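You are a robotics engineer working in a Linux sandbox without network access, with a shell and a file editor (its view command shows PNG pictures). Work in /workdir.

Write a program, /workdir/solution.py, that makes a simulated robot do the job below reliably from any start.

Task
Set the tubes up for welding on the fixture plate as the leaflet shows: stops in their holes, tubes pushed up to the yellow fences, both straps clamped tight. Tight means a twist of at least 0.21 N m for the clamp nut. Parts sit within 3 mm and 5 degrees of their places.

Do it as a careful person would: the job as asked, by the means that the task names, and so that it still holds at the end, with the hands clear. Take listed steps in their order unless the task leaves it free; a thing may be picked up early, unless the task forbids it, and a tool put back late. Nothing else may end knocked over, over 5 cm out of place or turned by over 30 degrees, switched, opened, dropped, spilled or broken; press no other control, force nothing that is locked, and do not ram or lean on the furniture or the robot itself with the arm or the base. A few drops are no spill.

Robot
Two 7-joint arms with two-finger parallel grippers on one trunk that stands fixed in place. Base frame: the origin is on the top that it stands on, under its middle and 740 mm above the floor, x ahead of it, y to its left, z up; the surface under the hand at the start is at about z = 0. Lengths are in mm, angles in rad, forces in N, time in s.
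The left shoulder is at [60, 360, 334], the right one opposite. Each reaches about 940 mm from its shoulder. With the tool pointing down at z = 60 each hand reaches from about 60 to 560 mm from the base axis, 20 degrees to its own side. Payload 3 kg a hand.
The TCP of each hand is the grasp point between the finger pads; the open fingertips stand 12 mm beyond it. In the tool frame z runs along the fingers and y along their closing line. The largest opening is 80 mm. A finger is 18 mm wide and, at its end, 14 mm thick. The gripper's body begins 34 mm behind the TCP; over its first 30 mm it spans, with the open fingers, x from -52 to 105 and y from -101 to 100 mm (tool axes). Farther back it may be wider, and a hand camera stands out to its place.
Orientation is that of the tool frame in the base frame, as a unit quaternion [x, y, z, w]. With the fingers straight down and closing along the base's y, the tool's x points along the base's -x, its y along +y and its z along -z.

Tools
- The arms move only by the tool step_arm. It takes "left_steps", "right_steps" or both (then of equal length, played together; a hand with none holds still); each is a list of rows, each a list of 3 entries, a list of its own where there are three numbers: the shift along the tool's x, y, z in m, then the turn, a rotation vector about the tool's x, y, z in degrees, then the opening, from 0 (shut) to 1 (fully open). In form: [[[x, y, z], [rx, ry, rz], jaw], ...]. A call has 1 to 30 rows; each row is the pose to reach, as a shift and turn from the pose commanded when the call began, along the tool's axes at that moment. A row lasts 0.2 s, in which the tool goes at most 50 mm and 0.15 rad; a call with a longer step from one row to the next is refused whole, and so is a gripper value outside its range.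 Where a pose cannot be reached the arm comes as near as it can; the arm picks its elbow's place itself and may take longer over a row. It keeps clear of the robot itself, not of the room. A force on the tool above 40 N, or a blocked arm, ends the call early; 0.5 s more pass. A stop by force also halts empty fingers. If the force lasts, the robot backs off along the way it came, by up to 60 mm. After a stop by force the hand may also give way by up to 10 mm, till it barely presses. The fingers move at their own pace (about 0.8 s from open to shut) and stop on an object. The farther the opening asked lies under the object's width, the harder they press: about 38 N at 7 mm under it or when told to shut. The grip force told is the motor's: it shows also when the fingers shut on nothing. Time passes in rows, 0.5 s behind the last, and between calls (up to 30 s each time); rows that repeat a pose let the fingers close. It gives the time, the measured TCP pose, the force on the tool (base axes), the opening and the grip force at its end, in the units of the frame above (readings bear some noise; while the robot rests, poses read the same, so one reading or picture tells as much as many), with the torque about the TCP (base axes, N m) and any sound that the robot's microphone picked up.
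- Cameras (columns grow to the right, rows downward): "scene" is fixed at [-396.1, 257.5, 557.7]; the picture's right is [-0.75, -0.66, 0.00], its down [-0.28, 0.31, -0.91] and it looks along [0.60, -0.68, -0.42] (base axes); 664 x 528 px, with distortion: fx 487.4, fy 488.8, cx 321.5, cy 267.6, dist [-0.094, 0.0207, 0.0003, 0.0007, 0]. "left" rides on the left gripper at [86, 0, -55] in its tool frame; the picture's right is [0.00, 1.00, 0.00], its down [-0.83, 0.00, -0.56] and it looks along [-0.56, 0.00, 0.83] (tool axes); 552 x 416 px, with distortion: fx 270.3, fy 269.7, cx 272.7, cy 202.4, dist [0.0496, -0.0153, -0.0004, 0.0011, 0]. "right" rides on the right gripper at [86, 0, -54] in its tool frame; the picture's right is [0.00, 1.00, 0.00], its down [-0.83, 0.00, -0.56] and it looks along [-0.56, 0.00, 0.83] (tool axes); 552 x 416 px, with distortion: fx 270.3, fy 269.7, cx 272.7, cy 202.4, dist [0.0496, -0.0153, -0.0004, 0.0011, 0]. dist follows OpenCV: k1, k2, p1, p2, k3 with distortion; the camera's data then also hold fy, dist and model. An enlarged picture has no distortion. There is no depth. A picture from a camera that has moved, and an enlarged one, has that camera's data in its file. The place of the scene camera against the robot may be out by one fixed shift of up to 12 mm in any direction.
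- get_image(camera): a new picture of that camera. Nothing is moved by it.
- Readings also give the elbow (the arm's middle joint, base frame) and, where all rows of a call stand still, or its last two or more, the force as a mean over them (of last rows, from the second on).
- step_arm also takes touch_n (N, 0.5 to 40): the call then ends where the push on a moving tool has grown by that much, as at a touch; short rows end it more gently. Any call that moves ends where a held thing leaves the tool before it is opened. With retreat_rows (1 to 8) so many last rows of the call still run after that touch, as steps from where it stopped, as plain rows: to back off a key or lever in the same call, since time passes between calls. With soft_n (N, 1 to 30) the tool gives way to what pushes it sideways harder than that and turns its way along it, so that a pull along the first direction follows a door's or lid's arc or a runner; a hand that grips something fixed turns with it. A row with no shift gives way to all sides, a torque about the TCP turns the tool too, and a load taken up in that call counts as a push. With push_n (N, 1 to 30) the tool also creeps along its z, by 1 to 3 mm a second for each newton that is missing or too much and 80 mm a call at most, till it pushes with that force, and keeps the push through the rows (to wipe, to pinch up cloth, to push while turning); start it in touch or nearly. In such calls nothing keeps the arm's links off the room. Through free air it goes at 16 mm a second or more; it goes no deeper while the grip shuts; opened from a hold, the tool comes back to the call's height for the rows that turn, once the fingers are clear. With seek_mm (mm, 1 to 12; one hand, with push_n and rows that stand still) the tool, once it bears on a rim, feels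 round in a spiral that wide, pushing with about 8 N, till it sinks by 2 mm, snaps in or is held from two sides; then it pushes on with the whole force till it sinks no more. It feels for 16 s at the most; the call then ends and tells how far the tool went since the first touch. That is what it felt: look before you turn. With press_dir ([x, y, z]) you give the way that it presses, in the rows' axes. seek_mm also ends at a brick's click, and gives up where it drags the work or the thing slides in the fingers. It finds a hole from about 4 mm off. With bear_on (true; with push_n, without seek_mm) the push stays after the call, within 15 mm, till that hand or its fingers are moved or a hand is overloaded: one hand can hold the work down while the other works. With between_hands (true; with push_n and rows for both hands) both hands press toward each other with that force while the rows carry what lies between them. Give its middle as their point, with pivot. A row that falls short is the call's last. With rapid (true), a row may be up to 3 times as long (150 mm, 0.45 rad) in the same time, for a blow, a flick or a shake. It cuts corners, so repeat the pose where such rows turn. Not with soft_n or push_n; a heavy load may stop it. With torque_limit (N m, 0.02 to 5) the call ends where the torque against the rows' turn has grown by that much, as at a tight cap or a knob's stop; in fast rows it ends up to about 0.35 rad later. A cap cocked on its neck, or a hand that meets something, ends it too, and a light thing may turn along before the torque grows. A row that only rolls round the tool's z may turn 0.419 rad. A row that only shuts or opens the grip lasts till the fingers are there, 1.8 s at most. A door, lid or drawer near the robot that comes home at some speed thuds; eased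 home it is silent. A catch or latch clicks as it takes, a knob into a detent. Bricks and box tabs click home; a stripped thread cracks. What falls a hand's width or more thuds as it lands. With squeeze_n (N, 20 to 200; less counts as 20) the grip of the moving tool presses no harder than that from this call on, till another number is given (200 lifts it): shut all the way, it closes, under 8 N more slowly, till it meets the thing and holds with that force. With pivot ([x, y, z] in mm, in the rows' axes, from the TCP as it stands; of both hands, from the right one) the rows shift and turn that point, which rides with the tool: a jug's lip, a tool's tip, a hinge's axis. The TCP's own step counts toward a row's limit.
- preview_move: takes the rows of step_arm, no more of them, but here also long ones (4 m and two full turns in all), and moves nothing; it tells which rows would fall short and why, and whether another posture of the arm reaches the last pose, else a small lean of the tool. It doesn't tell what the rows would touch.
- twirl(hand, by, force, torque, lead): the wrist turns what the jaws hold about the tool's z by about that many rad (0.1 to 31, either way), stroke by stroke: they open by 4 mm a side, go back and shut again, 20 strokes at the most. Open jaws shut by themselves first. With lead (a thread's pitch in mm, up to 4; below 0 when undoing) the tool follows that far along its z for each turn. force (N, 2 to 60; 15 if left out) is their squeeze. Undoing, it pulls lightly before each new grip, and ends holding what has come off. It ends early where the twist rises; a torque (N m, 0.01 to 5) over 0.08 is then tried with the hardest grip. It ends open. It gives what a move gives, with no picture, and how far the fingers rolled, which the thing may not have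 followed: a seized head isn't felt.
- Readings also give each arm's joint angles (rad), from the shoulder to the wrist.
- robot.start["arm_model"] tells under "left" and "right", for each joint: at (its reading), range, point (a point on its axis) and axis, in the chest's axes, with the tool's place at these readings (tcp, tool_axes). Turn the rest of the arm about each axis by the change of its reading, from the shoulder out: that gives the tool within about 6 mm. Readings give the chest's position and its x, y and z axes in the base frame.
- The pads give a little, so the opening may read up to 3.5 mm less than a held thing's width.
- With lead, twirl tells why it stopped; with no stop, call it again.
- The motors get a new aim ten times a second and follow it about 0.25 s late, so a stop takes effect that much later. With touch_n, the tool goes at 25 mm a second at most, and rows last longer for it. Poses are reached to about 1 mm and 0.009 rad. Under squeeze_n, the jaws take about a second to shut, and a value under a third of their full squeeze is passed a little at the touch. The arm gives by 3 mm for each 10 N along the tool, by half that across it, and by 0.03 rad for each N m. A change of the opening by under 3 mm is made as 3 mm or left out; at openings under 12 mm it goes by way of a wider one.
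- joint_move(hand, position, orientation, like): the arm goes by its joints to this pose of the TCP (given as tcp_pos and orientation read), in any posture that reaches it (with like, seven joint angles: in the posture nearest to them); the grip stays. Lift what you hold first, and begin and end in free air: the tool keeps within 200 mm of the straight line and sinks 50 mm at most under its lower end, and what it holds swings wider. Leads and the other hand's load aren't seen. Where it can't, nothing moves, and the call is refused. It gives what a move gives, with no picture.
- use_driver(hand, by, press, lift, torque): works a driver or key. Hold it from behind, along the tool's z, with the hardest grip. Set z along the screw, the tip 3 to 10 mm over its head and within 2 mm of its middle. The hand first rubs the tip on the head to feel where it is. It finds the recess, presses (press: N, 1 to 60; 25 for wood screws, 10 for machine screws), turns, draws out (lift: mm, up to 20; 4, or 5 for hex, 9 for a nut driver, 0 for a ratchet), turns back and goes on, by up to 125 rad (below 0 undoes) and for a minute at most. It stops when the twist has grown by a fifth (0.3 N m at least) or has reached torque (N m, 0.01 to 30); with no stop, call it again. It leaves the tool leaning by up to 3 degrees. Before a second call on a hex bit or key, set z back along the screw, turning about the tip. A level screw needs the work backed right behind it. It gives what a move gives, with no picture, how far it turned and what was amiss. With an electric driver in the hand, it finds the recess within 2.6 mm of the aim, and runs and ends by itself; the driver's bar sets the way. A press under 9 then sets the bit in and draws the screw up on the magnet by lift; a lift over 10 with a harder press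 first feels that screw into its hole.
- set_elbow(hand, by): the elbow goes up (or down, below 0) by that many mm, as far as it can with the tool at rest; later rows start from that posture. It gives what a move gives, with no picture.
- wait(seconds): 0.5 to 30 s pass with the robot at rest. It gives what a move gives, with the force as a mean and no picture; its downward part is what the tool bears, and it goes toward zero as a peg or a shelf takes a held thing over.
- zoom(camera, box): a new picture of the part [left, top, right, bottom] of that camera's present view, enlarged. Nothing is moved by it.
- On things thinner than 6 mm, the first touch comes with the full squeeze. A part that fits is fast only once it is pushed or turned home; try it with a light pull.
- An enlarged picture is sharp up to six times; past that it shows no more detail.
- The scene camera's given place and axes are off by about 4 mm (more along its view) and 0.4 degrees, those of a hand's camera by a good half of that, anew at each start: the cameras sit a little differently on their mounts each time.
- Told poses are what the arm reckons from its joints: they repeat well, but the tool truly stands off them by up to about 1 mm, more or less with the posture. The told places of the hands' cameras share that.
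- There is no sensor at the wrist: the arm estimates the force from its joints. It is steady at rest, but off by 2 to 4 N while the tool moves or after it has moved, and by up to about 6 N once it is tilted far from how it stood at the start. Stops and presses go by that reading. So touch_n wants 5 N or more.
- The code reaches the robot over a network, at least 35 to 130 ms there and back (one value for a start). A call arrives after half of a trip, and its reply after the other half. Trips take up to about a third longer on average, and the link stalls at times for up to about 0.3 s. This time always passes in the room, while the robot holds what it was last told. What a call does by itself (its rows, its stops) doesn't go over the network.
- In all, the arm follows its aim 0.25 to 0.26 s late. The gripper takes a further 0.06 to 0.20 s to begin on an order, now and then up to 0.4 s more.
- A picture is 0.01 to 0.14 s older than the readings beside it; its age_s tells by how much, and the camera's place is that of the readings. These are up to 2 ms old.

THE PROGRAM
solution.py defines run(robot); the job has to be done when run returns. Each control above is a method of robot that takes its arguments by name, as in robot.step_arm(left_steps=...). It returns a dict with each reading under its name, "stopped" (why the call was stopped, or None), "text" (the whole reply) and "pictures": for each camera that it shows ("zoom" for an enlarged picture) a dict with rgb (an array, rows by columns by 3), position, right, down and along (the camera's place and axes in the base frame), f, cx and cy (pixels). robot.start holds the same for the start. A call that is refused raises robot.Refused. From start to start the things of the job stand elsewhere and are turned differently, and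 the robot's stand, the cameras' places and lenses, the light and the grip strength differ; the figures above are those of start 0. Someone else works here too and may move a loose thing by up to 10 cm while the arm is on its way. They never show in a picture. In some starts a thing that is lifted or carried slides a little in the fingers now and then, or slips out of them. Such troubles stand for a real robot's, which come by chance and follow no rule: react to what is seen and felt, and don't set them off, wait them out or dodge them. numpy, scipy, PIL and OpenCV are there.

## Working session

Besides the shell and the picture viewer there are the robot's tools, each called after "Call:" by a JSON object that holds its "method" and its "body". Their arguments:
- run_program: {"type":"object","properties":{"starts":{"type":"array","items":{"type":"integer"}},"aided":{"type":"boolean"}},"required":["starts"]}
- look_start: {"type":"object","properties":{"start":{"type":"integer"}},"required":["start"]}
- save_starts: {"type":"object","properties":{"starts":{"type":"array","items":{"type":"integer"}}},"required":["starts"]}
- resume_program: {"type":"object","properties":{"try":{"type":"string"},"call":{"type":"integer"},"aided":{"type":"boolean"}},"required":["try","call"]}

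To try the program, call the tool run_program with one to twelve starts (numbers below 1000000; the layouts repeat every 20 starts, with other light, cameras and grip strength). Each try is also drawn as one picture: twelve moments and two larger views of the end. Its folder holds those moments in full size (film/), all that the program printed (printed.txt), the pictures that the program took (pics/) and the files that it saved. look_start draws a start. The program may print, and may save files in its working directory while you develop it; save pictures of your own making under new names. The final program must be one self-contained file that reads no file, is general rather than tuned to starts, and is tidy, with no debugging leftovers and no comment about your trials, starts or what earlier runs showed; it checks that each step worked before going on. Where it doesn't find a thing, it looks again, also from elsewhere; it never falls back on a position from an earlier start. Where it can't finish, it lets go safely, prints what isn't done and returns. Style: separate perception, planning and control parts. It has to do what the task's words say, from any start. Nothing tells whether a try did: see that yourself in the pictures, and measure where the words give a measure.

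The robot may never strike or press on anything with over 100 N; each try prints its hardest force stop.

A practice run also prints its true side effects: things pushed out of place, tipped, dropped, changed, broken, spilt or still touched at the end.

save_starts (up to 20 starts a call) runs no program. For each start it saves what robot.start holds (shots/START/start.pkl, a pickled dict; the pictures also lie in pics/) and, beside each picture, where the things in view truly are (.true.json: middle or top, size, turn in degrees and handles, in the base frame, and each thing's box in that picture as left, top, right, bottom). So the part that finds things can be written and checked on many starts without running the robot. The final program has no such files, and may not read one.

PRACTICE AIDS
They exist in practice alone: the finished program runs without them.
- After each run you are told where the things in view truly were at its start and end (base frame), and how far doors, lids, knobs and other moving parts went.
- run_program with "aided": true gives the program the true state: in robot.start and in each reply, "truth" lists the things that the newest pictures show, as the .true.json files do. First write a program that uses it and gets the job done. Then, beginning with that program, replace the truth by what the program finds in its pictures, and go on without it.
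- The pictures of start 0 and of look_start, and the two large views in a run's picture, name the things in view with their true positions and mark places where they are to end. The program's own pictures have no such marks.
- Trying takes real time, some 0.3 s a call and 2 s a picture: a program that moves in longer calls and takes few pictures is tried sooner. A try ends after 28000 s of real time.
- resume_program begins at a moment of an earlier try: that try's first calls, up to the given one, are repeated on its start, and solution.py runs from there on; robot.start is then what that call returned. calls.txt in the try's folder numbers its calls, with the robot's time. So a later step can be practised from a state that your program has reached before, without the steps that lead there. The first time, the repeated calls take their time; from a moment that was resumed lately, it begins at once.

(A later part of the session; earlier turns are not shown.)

```bash
cd /workdir; cat src/30_views.py src/35_survey.py
```

```text
# ======================================================================================
# Perception: pictures and the outlines in them
# ======================================================================================

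FINGER_HULLS = [box_surface((-11, 11), (-1.5, 16), (-8, 14), 30),
                np.vstack([box_surface((-11, 11), (4, 16), (-6, 10), 30),
                           box_surface((-13, 13), (8, 30), (-36, -20), 30)])]


def log_chroma(rgb):
    level = np.log(rgb + 4.0)
    return np.stack([level[..., 0] - level[..., 1], level[..., 2] - level[..., 1]], -1)


def wood_chroma(picture):
    """The bench's colour under the present light, against which other colours are told."""
    chroma = log_chroma(cv2.GaussianBlur(picture["rgb"].astype(np.float32), (0, 0), 1.5))
    chroma = chroma.reshape(-1, 2)
    warmth = chroma[:, 0] - chroma[:, 1]
    middle = np.median(chroma[warmth > np.percentile(warmth, 70)], 0)
    for _ in range(5):
        middle = np.median(chroma[np.linalg.norm(chroma - middle, axis=1) < 0.12], 0)
    return middle


def ramp(value, low, high):
    return np.clip((value - low) / (high - low), 0, 1).astype(np.float32)


class View:
    """A picture of the hand camera, with the camera's pose and maps of its colours."""

    def __init__(self, picture, tool, opening, wood, mount):
        axes = np.c_[picture["right"], picture["down"], picture["along"]]
        self.told = Pose(picture["position"], Rotation.from_matrix(axes).as_matrix())
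        self.tool, self.camera = tool, self.told.nudged(mount)
        self.focal = np.array([picture["f"], picture.get("fy", picture["f"])])
        self.centre = np.array([picture["cx"], picture["cy"]])
        self.distortion = np.array(picture.get("dist", np.zeros(5)), float)
        self.rgb = cv2.GaussianBlur(picture["rgb"].astype(np.float32), (0, 0), 0.8)
        red, blue = np.moveaxis(log_chroma(self.rgb) - wood, -1, 0)
        self.colours = {
            "blue": ramp(blue - red, 0.75, 1.05),
            "red": ramp(red, 0.3, 0.5),
            "brass": ramp(-blue, 0.14, 0.28) * ramp(-abs(red), -0.35, -0.25),
            "steel": ramp(blue - red, 0.2, 0.34) * ramp(red - blue, -0.9, -0.7),
            "wood": ramp(-abs(blue + 0.03), -0.2, -0.13) * ramp(-abs(red), -0.16, -0.09)}
        self.open = self.beside_fingers(opening)

    def beside_fingers(self, opening):
        mask = np.zeros(self.rgb.shape[:2], np.uint8)
        mask[2:-2, 2:-2] = 1
        for hull, side in itertools.product(FINGER_HULLS, (1, -1)):
            corners = self.project(self.tool((hull + (0, opening / 2, 0)) * (1, side, 1)))
            cv2.fillConvexPoly(mask, cv2.convexHull(corners.round().astype(np.int32)), 0)
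        return mask.astype(np.float32)

    @property
    def eye(self):
        return self.camera.p

    def project(self, points):
        local = (points - self.eye) @ self.camera.R
        xy = local[..., :2] / np.maximum(local[..., 2:], 0.05 * np.abs(local).sum(-1)[..., None])
        x, y = np.moveaxis(np.clip(xy, -1.3, 1.3), -1, 0)
        k1, k2, p1, p2, _ = self.distortion
        r2 = x * x + y * y
        bend = np.stack([2 * p1 * x * y + p2 * (r2 + 2 * x * x),
                         2 * p2 * x * y + p1 * (r2 + 2 * y * y)], -1)
        return (xy * (1 + k1 * r2 + k2 * r2 * r2)[..., None] + bend) * self.focal + self.centre

    def rays(self, pixels):
        """Directions through the pixels, in the camera's own axes."""
        xy = ((np.asarray(pixels, float) - self.centre) / self.focal).reshape(-1, 1, 2)
        xy = cv2.undistortPoints(xy, np.eye(3), self.distortion).reshape(-1, 2)
        return np.c_[xy, np.ones(len(xy))]

    def sample(self, points, *images):
        """The images' values at a two-dimensional array of points; zero outside the picture."""
        pixels = self.project(points).astype(np.float32)
        return [cv2.remap(image, pixels, None, cv2.INTER_LINEAR) for image in images]

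    def pixel_size(self, points):
        return np.linalg.norm(points - self.eye, axis=-1) / self.focal[0]

    def sees(self, points, solids, margin=0.0):
        """Which points are in the picture, with neither fingers nor solids before them."""
        seen = self.sample(points[None], self.open)[0][0] > 0.99
        if seen.any():
            seen[seen] = ~pierced(points[seen], unit(self.eye - points[seen]), solids,
                                  np.linalg.norm(self.eye - points[seen], axis=1), margin)
        return seen


def on_level(camera, rays, z):
    """Where the rays of a camera meet the level z."""
    rays = rays @ camera.R.T
    return camera.p + rays * ((z - camera.p[2]) / rays[:, 2:])


def pierced(starts, directions, solids, lengths, margin=0.0):
    """Which of the rays run through one of the solids."""
    hit = np.zeros(len(starts), bool)
    for solid in solids:
        half = np.array(solid.half) + margin
        start, way = (starts - solid.pose.p) @ solid.pose.R, directions @ solid.pose.R + 1e-9
        a, b = (-half - start) / way, (half - start) / way
        enter = np.maximum(np.minimum(a, b).max(1), 4 * margin + 0.5)
        leave = np.minimum(np.maximum(a, b).min(1), lengths)
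        if solid.rounding:
            flat = (way[:, :2] ** 2).sum(1)
            nearest = np.clip(-(start[:, :2] * way[:, :2]).sum(1) / flat, enter, leave)
            miss = np.linalg.norm(start[:, :2] + nearest[:, None] * way[:, :2], axis=1)
            leave = np.where(miss < half[0], leave, -1)
        hit |= enter < leave
    return hit


@dataclass
class Edges:
    """Points on edges, with the direction across each edge as the eye sees it."""
    points: np.ndarray
    across: np.ndarray       # away from the thing
    outer: np.ndarray        # whether the background lies beyond the edge

    def __getitem__(self, chosen):
        return Edges(self.points[chosen], self.across[chosen], self.outer[chosen])

    @staticmethod
    def joined(pieces):
        return Edges(*(np.concatenate([getattr(piece, name) for piece in pieces])
                       for name in ("points", "across", "outer")))


def edge_piece(frame, eye, points, along, away, outer, rounding=0.0):
    """Edge points given in a frame, from the direction along the edge and one away from it."""
    across = unit(np.cross(along, points - frame.inverse()(eye)))
    across = across * np.sign((across * away).sum(-1, keepdims=True) + 1e-9)
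    return Edges(frame(points + rounding * across), across @ frame.R.T,
                 np.broadcast_to(outer, len(points)))


def circle(count):
    angles = np.arange(count) * 2 * np.pi / count
    return np.c_[np.cos(angles), np.sin(angles), np.zeros(count)]


def cylinder_edges(solid, eye):
    radius, _, half = solid.half
    local, radial, pieces = solid.pose.inverse()(eye), circle(28), []
    side_seen = radial @ local > radius
    for end in (1, -1):
        end_seen = end * local[2] > half
        piece = edge_piece(solid.pose, eye, radius * radial + end * half * UP, np.cross(UP, radial),
                           radial + end * UP, True)
        pieces.append(piece[side_seen != end_seen])
    if np.hypot(*local[:2]) > radius:
        spread = np.arccos(radius / np.hypot(*local[:2]))
        for angle in np.arctan2(local[1], local[0]) + np.array([spread, -spread]):
            away = rot_z(angle)[:, 0]
            line = radius * away + np.outer(np.arange(1.5 - half, half - 1, 3), UP)
            pieces.append(edge_piece(solid.pose, eye, line, UP, away, True))
    return Edges.joined(pieces)


def bar_edges(solid, eye, rounding):
    """The outline of a bar whose long edges are rounded, and the ends of its top."""
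    half, local, axes, pieces = np.array(solid.half), solid.pose.inverse()(eye), np.eye(3), []
    for k, a, b in itertools.product(range(3), (1, -1), (1, -1)):
        i, j = (k + 1) % 3, (k + 2) % 3
        faces_seen = int(a * local[i] > half[i]) + int(b * local[j] > half[j])
        is_top_end = k == 1 and a == 1
        if faces_seen == 1 or (faces_seen == 2 and is_top_end):
            away = a * axes[i] + b * axes[j]
            bend, count = (rounding, int(half[0] / 3)) if k == 0 else (0.0, 7 if k == 1 else 3)
            line = away * (half - bend) + np.outer(
                np.linspace(-1, 1, count) * (half[k] - rounding - 1.5), axes[k])
            pieces.append(edge_piece(solid.pose, eye, line, axes[k],
                                     away if faces_seen == 1 else b * axes[j], faces_seen == 1, bend))
    return Edges.joined(pieces)


def bore_edges(frame, eye, radius, count=16):
    """The rim of a hole round the frame's origin."""
    radial = circle(count)
    return edge_piece(frame, eye, radius * radial, np.cross(UP, radial), -radial, False)


def part_edges(part, eye):
    kind, solids = part.kind, part.solids
    if kind is STOP:
        pieces = []
        for solid, other in (solids, solids[::-1]):
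            piece = cylinder_edges(solid, eye)
            beyond = piece.points + 1.5 * piece.across
            way = unit(eye - beyond)
            pieces.append(piece[~pierced(beyond - 60 * way, way, [other], 120)])
        return Edges.joined(pieces)
    pieces = [cylinder_edges(solids[0], eye) if kind.is_round
              else bar_edges(solids[0], eye, kind.rounding)]
    if kind.bore:
        pieces.append(bore_edges(part.pose @ Pose(kind.half[2] * UP), eye, kind.bore / 2))
    return Edges.joined(pieces)


def find_edges(view, edges, colour, reach):
    """How far across from each expected edge the picture has one, and whether it has one."""
    pixel = view.pixel_size(edges.points)
    count = int(np.clip(2 * reach / np.median(pixel), 5, 60))
    steps = np.arange(-count - 4, count + 5) / 2
    line = edges.points[:, None] + (pixel[:, None] * steps)[..., None] * edges.across[:, None]
    rgb, inside, free = view.sample(line, view.rgb, view.colours[colour or "steel"], view.open)
    slope = np.linalg.norm(rgb[:, 5:-3] - rgb[:, 3:-5], axis=-1) / (rgb[:, 4:-4].mean(-1) + 25)
    fitting = (free[:, :-8] > 0.99) & (free[:, 8:] > 0.99)
    if colour:
        ends = 1 - (0.6 if colour == "steel" else 0.9) * inside[:, 8:] * edges.outer[:, None]
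        fitting = fitting * inside[:, :-8] * ends
    peak = np.zeros(slope.shape, bool)
    peak[:, 1:-1] = (slope[:, 1:-1] >= slope[:, :-2]) & (slope[:, 1:-1] >= slope[:, 2:])
    strength = np.minimum(slope, 0.35) * fitting * peak
    best = (strength * np.exp(-(steps[4:-4] * 2 / count) ** 2)).argmax(1).clip(1, 2 * count - 1)
    rows = np.arange(len(best))
    before, at, after = (slope[rows, best + d] for d in (-1, 0, 1))
    between_samples = np.clip((before - after) / (2 * (before - 2 * at + after) - 1e-9), -0.5, 0.5)
    return (best - count + between_samples) / 2 * pixel, strength[rows, best] > 0.025


@dataclass
class Fit:
    part: Part
    match: float             # the share of the outline in view that the pictures bear out
    seen: float              # the share of the outline that is in view, in the best picture
    spread: np.ndarray       # standard deviations of its shifts and turns


def fit_part(part, views, solids, freedom, reach, axes=None):
    """Moves a part till its outline matches the views.

    freedom holds standard deviations for shifts and turns along the axes given.
    """
    axes, freedom = np.eye(3) if axes is None else axes, np.array(freedom, float)
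    pose, moved = part.pose, np.zeros(6)
    solids = [s for s in solids if s.distance(pose.p) < 350]
    for share in (1, 1, 0.6, 0.35, 0.2, 0):
        rows, gaps, found, sizes, outer, seen = [], [], [], [], [], 0.0
        for view in views:
            edges = part_edges(Part(part.kind, pose), view.eye)
            pixel = view.pixel_size(edges.points)[:, None]
            visible = view.sees(edges.points + 2 * pixel * edges.across + 0.5 * UP, solids)
            visible &= view.sees(edges.points - 2 * pixel * edges.across, [])
            seen = max(seen, visible[edges.outer].mean())
            if visible.sum() >= 4:
                edges = edges[visible]
                gap, is_there = find_edges(view, edges, part.kind.colour, reach * share)
                rows.append(np.c_[edges.across @ axes,
                                  np.cross(edges.points - pose.p, edges.across) @ axes])
                gaps, found = gaps + [gap], found + [is_there]
                sizes, outer = sizes + [pixel[visible, 0]], outer + [edges.outer]
        if not rows:
            return Fit(part, 0.0, seen, freedom)
        rows, gaps, found, sizes, outer = map(np.concatenate, (rows, gaps, found, sizes, outer))
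        noise, step = 0.25 + 0.6 * sizes, np.zeros(6)
        for width in (noise + reach * share, noise + 0.4 * reach * share, noise + 0.2 * reach * share):
            weight = found / noise ** 2 / (1 + ((gaps - rows @ step) / width) ** 2) ** 2 / 4
            stiffness = rows.T @ (weight[:, None] * rows) + np.diag(1 / freedom ** 2)
            step = np.linalg.solve(stiffness, rows.T @ (weight * gaps) - moved / freedom ** 2)
        moved += step
        pose = Pose(pose.p + axes @ step[:3],
                    Rotation.from_rotvec(axes @ step[3:]).as_matrix() @ pose.R)
    close = found & (np.abs(gaps - rows @ step) < 2.2 * noise)
    return Fit(Part(part.kind, pose, part.seat), close[outer].mean() if outer.any() else 0.0, seen,
               np.sqrt(np.diag(np.linalg.inv(stiffness))))


# ======================================================================================
# Perception: the plate, the bench and the parts on it
# ======================================================================================

HOLE_RADIUS = 8.0
BLOCK_HOLES = np.array([(x, y, 0.0) for x in (-25, 25) for y in (-50, 0, 50)])
CELL = 2.0
MAP_X, MAP_Y = np.arange(-100, 900, CELL), np.arange(-1250, 450, CELL)
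TALLEST = 280.0          # that a thing on the bench is taken to be
ON_A_LEVEL = (20, 20, 1e-3, 1e-4, 1e-4, 0.3)


def dark_spots(view):
    """Where the picture has holes, at the level of the plate."""
    grey = view.rgb.mean(2)
    dark = (grey < 0.6 * cv2.medianBlur(grey.astype(np.uint8), 31)) & (view.open > 0)
    _, _, stats, centres = cv2.connectedComponentsWithStats(dark.astype(np.uint8))
    places = on_level(view.camera, view.rays(centres), PLATE_HEIGHT)
    width, height, area = (stats[:, 2:] * view.pixel_size(places)[:, None] ** np.array([1, 1, 2])).T
    return places[(area > 80) & (area < 480) & (np.maximum(width, height) < 30)]


def match_holes(spots, pattern, least):
    """The pose at which most holes of a pattern lie on spots, or None."""
    best, most = None, least - 1
    apart = np.linalg.norm(spots[:, None] - spots[None], axis=-1)
    for i, j in zip(*np.nonzero(np.abs(apart - HOLE_PITCH) < 4)):
        turn = rot_z(np.arctan2(*(spots[j] - spots[i])[1::-1]))
        turned = pattern @ turn.T
        holes = spots[i] - turned[:, None] + turned[None]
        gaps = np.linalg.norm(holes[:, :, None] - spots, axis=-1)
        counts = (gaps.min(2) < 8).sum(1)
        if counts.max() > most:
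            most, gaps = counts.max(), gaps[counts.argmax()]
            near = gaps.min(1) < 8
            best = rigid_fit(pattern[near], spots[gaps.argmin(1)[near]])
    return best


def rigid_fit(model, measured):
    """The level pose that brings model points closest to measured ones."""
    a, b = model - model.mean(0), measured - measured.mean(0)
    turn = rot_z(np.arctan2(np.cross(a, b)[:, 2].sum(), (a * b)[:, :2].sum()))
    return Pose(measured.mean(0) - turn @ model.mean(0), turn)


def find_plate(views):
    for view in views:
        plate = match_holes(dark_spots(view), HOLES, 19)
        if plate is not None:
            return plate
    return None


def find_block(views, plate):
    for view in views:
        spots = dark_spots(view)
        middle = match_holes(spots[fixture_solids(plate)[0].distance(spots) > 15], BLOCK_HOLES, 6)
        if middle is not None:
            return block_solid(Pose(middle.p * (1, 1, 0), middle.R))
    return None


def measure_holes(view, plate, solids, reach):
    """The plate's holes that the view shows clearly: their places on it and in the room."""
    known, measured = [], []
    for hole in HOLES:
        frame = plate @ Pose(hole)
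        if not view.sees(frame(circle(8) * (HOLE_RADIUS + 2) + UP), solids).all():
            continue
        for search in (reach, reach / 2, 1.0):
            edges = bore_edges(frame, view.eye, HOLE_RADIUS, 24)
            gaps, found = find_edges(view, edges, None, search)
            radial = unit(edges.points - frame.p)
            rows = np.c_[edges.across[:, :2], (edges.across * radial).sum(1)]
            answer = np.linalg.lstsq(rows[found], gaps[found], rcond=None)[0]
            frame = frame.shifted((*answer[:2], 0))
        scatter = np.std(rows @ answer - gaps) / view.pixel_size(frame.p)
        if found.sum() > 21 and abs(answer[2]) < 1.0 and scatter < 0.45:
            known.append(hole)
            measured.append(frame.p)
    return np.reshape(known, (-1, 3)), np.reshape(measured, (-1, 3))


def calibrate(views, plate):
    """Fits the camera's mount and the plate's pose to the holes seen from several sides."""
    sights = []
    for view in views:
        known, measured = measure_holes(view, plate, fixture_solids(plate), 5.0)
        if len(known) >= 4:
            sights.append((view, known, view.rays(view.project(measured))))

    def errors(x):
        placed = plate.shifted(x[6:9]) @ Pose(R=rot_z(x[9]))
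        out = [x[:3] / 2.5, x[3:6] / 0.005, x[8:9] / 0.5]
        for view, known, rays in sights:
            gaps = (on_level(view.told.nudged(x[:6]), rays, placed.p[2]) - placed(known))[:, :2]
            noise = 0.15 + view.eye[2] / 1500
            out += [gaps.mean(0) / noise, (gaps - gaps.mean(0)).ravel() / noise]
        return np.concatenate(out)

    x = least_squares(errors, np.zeros(10), x_scale=[1, 1, 1, .005, .005, .005, 1, 1, 1, .005]).x
    return x[:6], plate.shifted(x[6:9]) @ Pose(R=rot_z(x[9])), len(sights)


def map_points(z):
    return np.stack(np.broadcast_arrays(MAP_X[:, None], MAP_Y[None], float(z)), -1)


def cell_place(column, row):
    return np.array([MAP_X[0] + CELL * row, MAP_Y[0] + CELL * column, 0.0])


def colour_maps(views, z, *colours):
    """Maps of the level z: where any view shows each colour, and where any view reaches."""
    points = map_points(z)
    layers = [view.sample(points, *(view.colours[c] * view.open for c in colours), view.open)
              for view in views]
    return list(np.max(layers, axis=0) > 0.5)


def footprint(solids, z, margin):
    """The map of where the solids come within the margin at the level z."""
    points, covered = map_points(z), np.zeros((len(MAP_X), len(MAP_Y)), bool)
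    for solid in solids:
        low, high = solid.bounds()
        near = np.ix_((MAP_X > low[0] - margin) & (MAP_X < high[0] + margin),
                      (MAP_Y > low[1] - margin) & (MAP_Y < high[1] + margin))
        covered[near] |= solid.distance(points[near]) < margin
    return covered


def blobs(mask, thinnest):
    """The patches of a map that are at least that thick, each as its points."""
    size = int(thinnest / CELL) | 1
    disc = cv2.getStructuringElement(cv2.MORPH_ELLIPSE, (size, size))
    count, labels = cv2.connectedComponents(cv2.morphologyEx(mask.astype(np.uint8),
                                                             cv2.MORPH_OPEN, disc))
    points = map_points(0)
    return [points[labels == k] for k in range(1, count)]


def rectangle(points):
    """The level frame of the smallest rectangle round points, x along it, and its size."""
    centre, size, degrees = cv2.minAreaRect(points[:, :2].astype(np.float32))
    turn = rot_z(np.radians(degrees + (0 if size[0] >= size[1] else 90)))
    return Pose((*centre, 0), turn), max(size) + CELL, min(size) + CELL


def find_bench(views):
    """The limits in x and y of the bench top that has been seen."""
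    top = np.vstack([b for b in blobs(colour_maps(views, 0, "wood")[0], 14) if len(b) > 2500])
    return tuple(tuple(np.sort(top[:, k])[[60, -60]]) for k in (0, 1))


def wall_solids(bench):
    (_, back), (right, _) = bench
    return [block((-2000, 2000), (right - 500, right), (0, 2000)),
            block((back, back + 500), (-2000, 2000), (0, 2000))]


def on_bench(bench, margin):
    (near, back), (right, left) = bench
    return np.outer((MAP_X > near + margin) & (MAP_X < back - margin),
                    (MAP_Y > right + margin) & (MAP_Y < left - margin))


def covered_patches(views, bench, known, thinnest):
    """Patches of the bench top that something unknown hides in all views."""
    wood, reached = colour_maps(views, 0, "wood")
    return blobs(reached & ~wood & on_bench(bench, 6) & ~footprint(known, 5, 8), thinnest)


def find_leaflets(views, bench, known):
    """Leaflets show as wide patches with a straight front edge of bright paper."""
    solids = []
    for patch in covered_patches(views, bench, known, 70):
        ys = np.unique(patch[:, 1])
        front = np.array([patch[patch[:, 1] == y, 0].min() for y in ys]) - CELL / 2
        straight = front < np.percentile(front, 25) + 25
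        for tolerance in (8, 3, 3):
            line = np.polyfit(ys[straight], front[straight], 1)
            straight = np.abs(np.polyval(line, ys) - front) < tolerance
            if straight.sum() < 25:
                break
        else:
            low, high = ys[straight].min() - 22, ys[straight].max() + 22
            foot = Pose((np.polyval(line, (low + high) / 2), (low + high) / 2, 0),
                        rot_z(-np.arctan(line[0])))
            if looks_like_paper(views, foot, high - low):
                solids += leaflet_solids(foot, high - low)
    return solids


def looks_like_paper(views, foot, width):
    sheet = foot @ Pose(R=rot_y(LEAFLET_LEAN))
    points = sheet(box_surface((0, 0), (-width / 2, width / 2), (5, 100), 8))[None]
    bright = []
    for view in views:
        rgb, neutral, free = view.sample(points, view.rgb, view.colours["steel"], view.open)
        level = np.median(view.rgb[view.colours["wood"] > 0.9])
        bright += list(((rgb.mean(-1) > level) & (neutral > 0.5))[free > 0.99])
    return len(bright) > 0 and np.mean(bright) > 0.3


def find_clutter(views, bench, known):
    """Boxes round whatever else stands on the bench, as high as its outlines allow."""
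    solids = []
    for patch in covered_patches(views, bench, known, 16):
        frame, length, width = rectangle(patch)
        left, height = np.ones(len(patch), bool), 0.0
        while height < TALLEST and left.mean() > (0.6 if length < 70 else 0.05):
            height += 4 if length < 70 else 12
            left = np.max([view.sample(patch[None, :30000] + height * UP,
                                       view.colours["wood"] * view.open)[0][0]
                           for view in views], axis=0) < 0.5
        solids.append(block((-length / 2 - 3, length / 2 + 3), (-width / 2 - 3, width / 2 + 3),
                            (0, height), frame))
    return solids


def guesses(kind, patch, floor):
    """Poses at which a part might make that patch of its colour."""
    frame, length, width = rectangle(patch)
    if width > 2.6 * kind.width or length < 0.55 * kind.size[0]:
        return []
    spare = (length - kind.size[0]) / 2
    shifts = (0,) if abs(spare) < 6 or (kind is STOP and spare < 10) else (-spare, spare)
    places = [frame((shift, 0, floor)) for shift in shifts]
    poses = [Pose(p + resting_height(kind) * UP, frame.R) for p in places]
    if kind is STOP:
        for p, heading in itertools.product(places, frame.yaw + np.pi / 2 * np.arange(4)):
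            axes = lying_axes(heading)
            poses.append(Pose(p + kind.half[0] * UP + 3 * axes[:, 2], axes))
    return poses


def overlap(a, b):
    """Whether two parts would take up the same room."""
    return min(solid.distance(b.pose(np.outer(np.linspace(-0.8, 0.8, 15), (b.kind.half[0], 0, 0))))
               .min() for solid in a.solids) < 0.3 * b.kind.half[2]


def settle(part, views, solids, reach=7.0):
    """Fits a part that rests on a level."""
    near = sorted(views, key=lambda v: -unit(v.eye - part.pose.p)[2] - 2 * v.sees(
        part.pose.p[None] + 30 * UP, solids)[0])
    return fit_part(part, near[:3], solids, ON_A_LEVEL, reach)


def has_ends(fit):
    """Whether the pictures fix the part in both level directions."""
    return fit.spread[:2].max() < 1.5


def find_parts(views, scene):
    """The loose parts that the views show, on the bench or on the plate."""
    seated = [part for part in scene.parts if part.seat is not None]
    fixed = scene.furniture + [s for part in seated for s in part.solids]
    plate_top = footprint(fixture_solids(scene.plate)[:1], 10, 0.1)
    fits = []
    for kind, floor in itertools.product(KINDS, (0.0, PLATE_HEIGHT)):
        if floor and kind.colour == "steel":
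            continue
        z = floor + (17 if kind is STOP else kind.size[2] - 1)
        colour, wood, _ = colour_maps(views, z, kind.colour, "wood")
        mask = colour & ~wood & on_bench(scene.bench, 2) & (plate_top == bool(floor))
        mask &= ~footprint(fixed + ROBOT_BASES, floor + 8, 4)
        if kind is NUT:
            mask = cv2.morphologyEx(mask.astype(np.uint8), cv2.MORPH_CLOSE, np.ones((7, 7))) > 0
        for patch in blobs(mask, 13):
            fits += [settle(Part(kind, pose), views, fixed) for pose in guesses(kind, patch, floor)]
    found = []
    for fit in sorted(fits, key=lambda f: -f.match - f.part.kind.size[0] / 1000):
        if fit.match > 0.55 and fit.seen > 0.4 and has_ends(fit) and not any(
                overlap(part, fit.part) or overlap(fit.part, part) for part in found + seated):
            found.append(fit.part)
    return found
```

```bash
cd /workdir; cat src/40_arm_model.py src/45_paths.py
```

```text
# ======================================================================================
# Planning: the right arm's kinematics and shape
# ======================================================================================

SHOULDER = np.array([60.0, -360.0, 334.0])
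UPPER_ARM = np.array([82.5, 0.0, 316.0])
FOREARM = np.array([-82.5, 0.0, 384.0])
WRIST_TO_TCP = np.array([-88.0, 0.0, 207.0])
JOINT_LOW = np.array([-2.862, -1.727, -2.862, 0.105, -2.862, -0.575, -3.647])
JOINT_HIGH = np.array([2.862, 1.727, 2.862, 3.036, 2.862, 3.124, 2.076])
ROLL_SAMPLES = np.arange(JOINT_LOW[6] + 0.06, JOINT_HIGH[6] - 0.05, 0.1)
FULL_OPENING = 80.0
FINGER_REACH = 12.0      # of the fingertips beyond the TCP
FINGER_THICKNESS = 14.0
FINGER_HALF_WIDTH = 9.0
SELF_MARGIN = 22.0       # that the controller keeps between the arm's own links

CAMERA_CUBE = Pose((92.0, 0.0, -64.0), rot_y(-0.593))(
    box_surface((-12, 12), (-13, 13), (-12, 12), 12))
PALM_POINTS = np.vstack([
    box_surface((-20, 20), (-102, 102), (-42, -34), 8),
    box_surface((-25, 25), (-102, 102), (-72, -56), 17),
    box_surface((-31, 31), (-104, 102), (-115, -90), 26),
    box_surface((-52, -30), (-20, 20), (-85, -48), 11),
    box_surface((-38, 38), (-100, -45), (-150, -115), 38),
    CAMERA_CUBE, np.linspace((30, 0, -92), (80, 0, -68), 5)])
WRIST_BALLS = beads((0, 0, -150), (0, 0, -255), 46, 4)
FOREARM_BALLS = np.vstack([
    beads((0, 50, 0), (0, -5, 0), 50, 2), beads((0, 95, 0), (0, 85, -120), 42, 3),
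    beads((0, 60, -170), (0, 0, -260), 50, 3)])
ELBOW_BALLS = beads((0, -60, 0), (0, 60, 0), 62, 3)
COARSE_HAND_BALLS = np.vstack([
    beads((0, -84, -54), (0, 84, -54), 25, 8), beads((0, -74, -95), (0, 74, -95), 35, 5),
    [(92, 0, -64, 20), (55, 0, -82, 12), (-41, 0, -66, 24), (0, -70, -132, 40)]])
ROBOT_FOOT = post(62, -352, 102, (-50, 160))
ROBOT_SOLIDS = [ROBOT_FOOT, block((-130, 50), (-475, -245), (-50, 110)),
                post(0, 0, 60, (-50, 1500)), block((-65, 65), (-125, 125), (-50, 125)),
                post(60, 360, 150, (-50, 900))]


def finger_points(opening):
    """Points on both fingers; they flare out behind the pads."""
    inner = opening / 2
    finger = np.vstack([
        box_surface((-9, 9), (inner, inner + FINGER_THICKNESS), (-6, FINGER_REACH), 5),
        box_surface((-10, 10), (inner + 14, inner + 20), (-14, -13), 7),
        box_surface((-11, 11), (inner + 15, inner + 26), (-32, -22), 8)])
    return np.vstack([finger, finger * (1, -1, 1)])


@lru_cache(64)
def hand_balls(opening, fine):
    """The hand's shape in the tool frame, closely or roughly."""
    if fine:
        return as_balls(np.vstack([finger_points(opening), PALM_POINTS]))
    y = opening / 2
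    fingers = [(0, s * (y + dy), z, 13) for s in (1, -1) for dy, z in ((7, 2), (17, -22))]
    return np.vstack([fingers, COARSE_HAND_BALLS])


class Postures:
    """Forward kinematics of a stack of joint vectors."""

    def __init__(self, joints):
        q = self.q = np.atleast_2d(joints)
        self.R1 = rot_z(q[:, 0])
        self.R2 = self.R1 @ rot_y(q[:, 1])
        self.R3 = self.R2 @ rot_z(q[:, 2])
        r4 = self.R3 @ rot_y(q[:, 3])
        self.R5 = r4 @ rot_z(q[:, 4])
        r6 = self.R5 @ rot_y(q[:, 5])
        self.R = r6 @ rot_z(q[:, 6])
        self.elbow = SHOULDER + self.R3 @ UPPER_ARM
        self.wrist = self.elbow + r4 @ FOREARM
        self.p = self.wrist + r6 @ WRIST_TO_TCP

    def tool(self, index=0):
        return Pose(self.p[index], self.R[index])

    def on_tool(self, balls):
        return carried(balls, self.p, self.R)

    def link_balls(self):
        return np.concatenate([self.on_tool(WRIST_BALLS),
                               carried(FOREARM_BALLS, self.wrist, self.R5),
                               carried(ELBOW_BALLS, self.elbow, self.R3)], 1)

    def joint_room(self):
        return np.minimum(self.q - JOINT_LOW, JOINT_HIGH - self.q).min(1)

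    def self_room(self, balls):
        """How far the balls stay outside the controller's margin round the shoulder."""
        hub, n = 72 * self.R1[:, :, 1], len(self.q)
        neck = np.tile(SHOULDER - 134 * UP, (n, 1))
        upper = SHOULDER + 150 * self.R2[:, :, 2]
        links = [(neck - 100 * UP, neck), (neck, SHOULDER - hub), (SHOULDER - hub, SHOULDER + hub),
                 (SHOULDER + hub, upper), (upper, SHOULDER + 220 * self.R2[:, :, 2])]
        room = np.full(n, np.inf)
        for a, b in links:
            along, offset = (b - a)[:, None], balls[..., :3] - a[:, None]
            t = np.clip((offset * along).sum(-1) / (along * along).sum(-1), 0, 1)
            gap = np.linalg.norm(offset - t[..., None] * along, axis=-1) - balls[..., 3]
            room = np.minimum(room, gap.min(1))
        return room - 58 - SELF_MARGIN


def carried(balls, positions, rotations):
    """Balls given in a moving frame, placed at each of a stack of poses."""
    out = np.empty((len(positions), len(balls), 4))
    out[..., :3] = balls[:, :3] @ rotations.transpose(0, 2, 1) + positions[:, None]
    out[..., 3] = balls[:, 3]
    return out


def inverse_kinematics(tool, rolls=ROLL_SAMPLES):
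    """All joint vectors that reach a tool pose, for each given angle of the last joint."""
    r6 = tool.R @ rot_z(-rolls)
    wrist = tool.p - r6 @ WRIST_TO_TCP - SHOULDER
    upper, fore = np.linalg.norm(UPPER_ARM), np.linalg.norm(FOREARM)
    bend = ((wrist ** 2).sum(1) - upper ** 2 - fore ** 2) / (2 * upper * fore)
    straight = np.arctan2(UPPER_ARM[0], UPPER_ARM[2]) - np.arctan2(FOREARM[0], FOREARM[2])
    q4 = np.arccos(np.clip(bend, -1, 1)) + straight
    in_link4 = rot_y(-q4) @ UPPER_ARM + FOREARM
    in_link6 = np.einsum("nji,nj->ni", r6, wrist)
    lean = in_link4[:, 2] / np.hypot(in_link6[:, 0], in_link6[:, 2])
    possible = (np.abs(bend) < 1) & (np.abs(lean) < 1)
    found = []
    for fold in (1, -1):
        q6 = np.arctan2(-in_link6[:, 0], in_link6[:, 2]) + fold * np.arccos(np.clip(lean, -1, 1))
        q6 = wrap(q6 - 1.3) + 1.3
        in_link5 = np.einsum("nij,nj->ni", rot_y(q6), in_link6) * np.sign(in_link4[:, :1])
        q5 = -np.arctan2(in_link5[:, 1], in_link5[:, 0])
        r3 = r6 @ rot_y(-q6) @ rot_z(-q5) @ rot_y(-q4)
        for s in (1, -1):
            q = np.c_[np.arctan2(s * r3[:, 1, 2], s * r3[:, 0, 2]),
                      s * np.arccos(np.clip(r3[:, 2, 2], -1, 1)),
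                      np.arctan2(s * r3[:, 2, 1], -s * r3[:, 2, 0]), q4, q5, q6, rolls]
            found.append(q[possible & (q > JOINT_LOW).all(1) & (q < JOINT_HIGH).all(1)])
    return np.vstack(found)


# ======================================================================================
# Planning: clearances, postures and paths
# ======================================================================================

FAR = 80.0               # clearances beyond this do not matter
JOINT_WEIGHT = np.array([1.0, 1.0, 0.8, 1.0, 0.6, 0.6, 0.4])
SMOOTH_STEP = np.array([0.8, 0.3, 0.8, 0.3, 0.5, 0.4, 0.35])
NO_LOAD = np.zeros((0, 4))


def clearance(balls, solids):
    """For each stack of balls, its least distance to the solids."""
    points, radius = balls[..., :3], balls[..., 3]
    low = (points - radius[..., None]).min(1) - FAR
    high = (points + radius[..., None]).max(1) + FAR
    room = np.full(len(balls), FAR)
    for solid in solids:
        lower, upper = solid.bounds()
        near = ((high > lower) & (low < upper)).all(1)
        if near.any():
            gap = (solid.distance(points[near]) - radius[near]).min(1)
            room[near] = np.minimum(room[near], gap)
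    return room


def hand_clearance(tools, opening, solids):
    """Least distance of the hand from the solids, at each tool pose."""
    balls = carried(hand_balls(opening, True), np.array([t.p for t in tools]),
                    np.array([t.R for t in tools]))
    return clearance(balls, solids)


def posture_room(joints, solids):
    """A measure in mm of how freely the arm stands: joint limits, itself and the room."""
    arm = Postures(joints)
    links = arm.link_balls()
    moving = np.concatenate([links[:, :-len(ELBOW_BALLS)], arm.on_tool(COARSE_HAND_BALLS)], 1)
    return np.minimum.reduce([250 * (arm.joint_room() - 0.03), arm.self_room(moving),
                              clearance(links, solids) - 12])


def joint_distance(a, b):
    return np.linalg.norm((a - b) * JOINT_WEIGHT, axis=-1)


def awkwardness(joints):
    """Grows as the elbow leaves its place above the shoulder and as the base turns back."""
    elbow = Postures(joints).elbow - SHOULDER
    return 0.01 * (327 - elbow[:, 2]) + np.maximum(np.abs(joints[:, [0, 2]]) - 1.5, 0).sum(1)


def postures_along(tools, solids):
    """Postures at the first pose from which the arm can pass smoothly through the rest.

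    Returns them with the least room that is left on the way.
    """
    joints, room = None, None
    for tool in reversed(tools):
        here = inverse_kinematics(tool)
        if not len(here):
            return here, np.zeros(0)
        free = posture_room(here, solids)
        if joints is not None:
            follows = (np.abs(here[:, None] - joints[None]) < SMOOTH_STEP).all(-1)
            free = np.minimum(free, np.where(follows, room[None], -1.0).max(1))
        joints, room = here[free > 0], free[free > 0]
        if not len(joints):
            break
    return joints, room


class PathFinder:
    """Finds joint-space paths through free air for the arm and what it holds."""

    def __init__(self, solids, opening, load=NO_LOAD):
        self.solids = solids
        self.shape = np.vstack([hand_balls(opening, False), load])
        self.rng = np.random.default_rng(0)

    def room(self, arm):
        hand, links = arm.on_tool(self.shape), arm.link_balls()
        everything = np.concatenate([hand, links], 1)
        own = np.minimum(arm.self_room(everything[:, :-len(ELBOW_BALLS)]),
                         clearance(everything, ROBOT_SOLIDS))
        return clearance(everything, [s for s in self.solids if s not in ROBOT_SOLIDS]), own

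    def is_clear(self, a, b, ends):
        """Whether a leg keeps its distance; near the path's ends it may be as close as they are."""
        count = int(np.abs(b - a).max() / 0.04) + 2
        arm = Postures(np.linspace(a, b, count))
        if arm.R[:, 2, 2].max() > -0.2 or arm.p[:, 2].max() > 560:
            return False
        room, own = self.room(arm)
        wanted, wanted_own = np.full(count, 30.0), np.full(count, 3.0)
        for joints, end_room, end_own in ends:
            away = joint_distance(arm.q, joints)
            wanted = np.minimum(wanted, end_room - 3 + 30 * away)
            wanted_own = np.minimum(wanted_own, end_own - 1 + 10 * away)
        return bool((room >= wanted).all() and (own >= wanted_own).all())

    def via_points(self, start, goal, count, spread):
        """Postures round the direct way, with the tool lifted and drawn away from the foot."""
        found = []
        for _ in range(count):
            t = self.rng.choice([0.0, 1.0, *self.rng.uniform(0, 1, 3)])
            joints = start + t * (goal - start) + self.rng.normal(0, 0.2 * spread, 7)
            tool = Postures(joints).tool()
            outward = unit((tool.p - SHOULDER) * (1, 1, 0))
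            tool.p += outward * self.rng.uniform(-60, 110) * spread
            tool.p[2] = max(tool.p[2], 90) + self.rng.uniform(0, 130) * spread
            options = inverse_kinematics(tool, joints[6] + np.linspace(-0.6, 0.6, 7))
            if len(options):
                found.append(options[joint_distance(options, joints).argmin()])
        if not found:
            return []
        room, own = self.room(Postures(np.array(found)))
        return [q for q, a, b in zip(found, room, own) if a > 25 and b > 3]

    def find(self, start, goal):
        """The shortest clear chain of legs over a growing set of via points, or None."""
        ends = [(q, *(v[0] for v in self.room(Postures(q)))) for q in (start, goal)]
        nodes, checked = [start, goal], {}
        for count, spread in ((0, 0), (30, 0.6), (60, 1.0), (120, 1.5), (200, 2.0)):
            nodes += self.via_points(start, goal, count, spread)
            stack = np.array(nodes)
            cost = joint_distance(stack[:, None], stack[None]) + 0.25
            for (i, j), clear in checked.items():
                if not clear:
                    cost[i, j] = cost[j, i] = 0
            for _ in range(150):
                _, before = dijkstra(cost, indices=0, return_predecessors=True)
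                if before[1] < 0:
                    break
                chain = [1]
                while chain[0] != 0:
                    chain.insert(0, before[chain[0]])
                for i, j in zip(chain, chain[1:]):
                    if (i, j) not in checked:
                        checked[i, j] = self.is_clear(nodes[i], nodes[j], ends)
                    if not checked[i, j]:
                        cost[i, j] = cost[j, i] = 0
                        break
                else:
                    return [q for i, j in zip(chain, chain[1:])
                            for q in split_leg(nodes[i], nodes[j])]
        return None


def split_leg(a, b):
    """Way points of a leg, so close that the tool strays little from the lines between them."""
    p = Postures(np.linspace(a, b, 9)).p
    line = unit(p[-1] - p[0] + 1e-6)
    stray = np.linalg.norm(np.cross(p - p[0], line), axis=1).max()
    if stray < 130 and p[:, 2].min() > min(p[0, 2], p[-1, 2]) - 30:
        return [b]
    return split_leg(a, (a + b) / 2) + split_leg((a + b) / 2, b)
```

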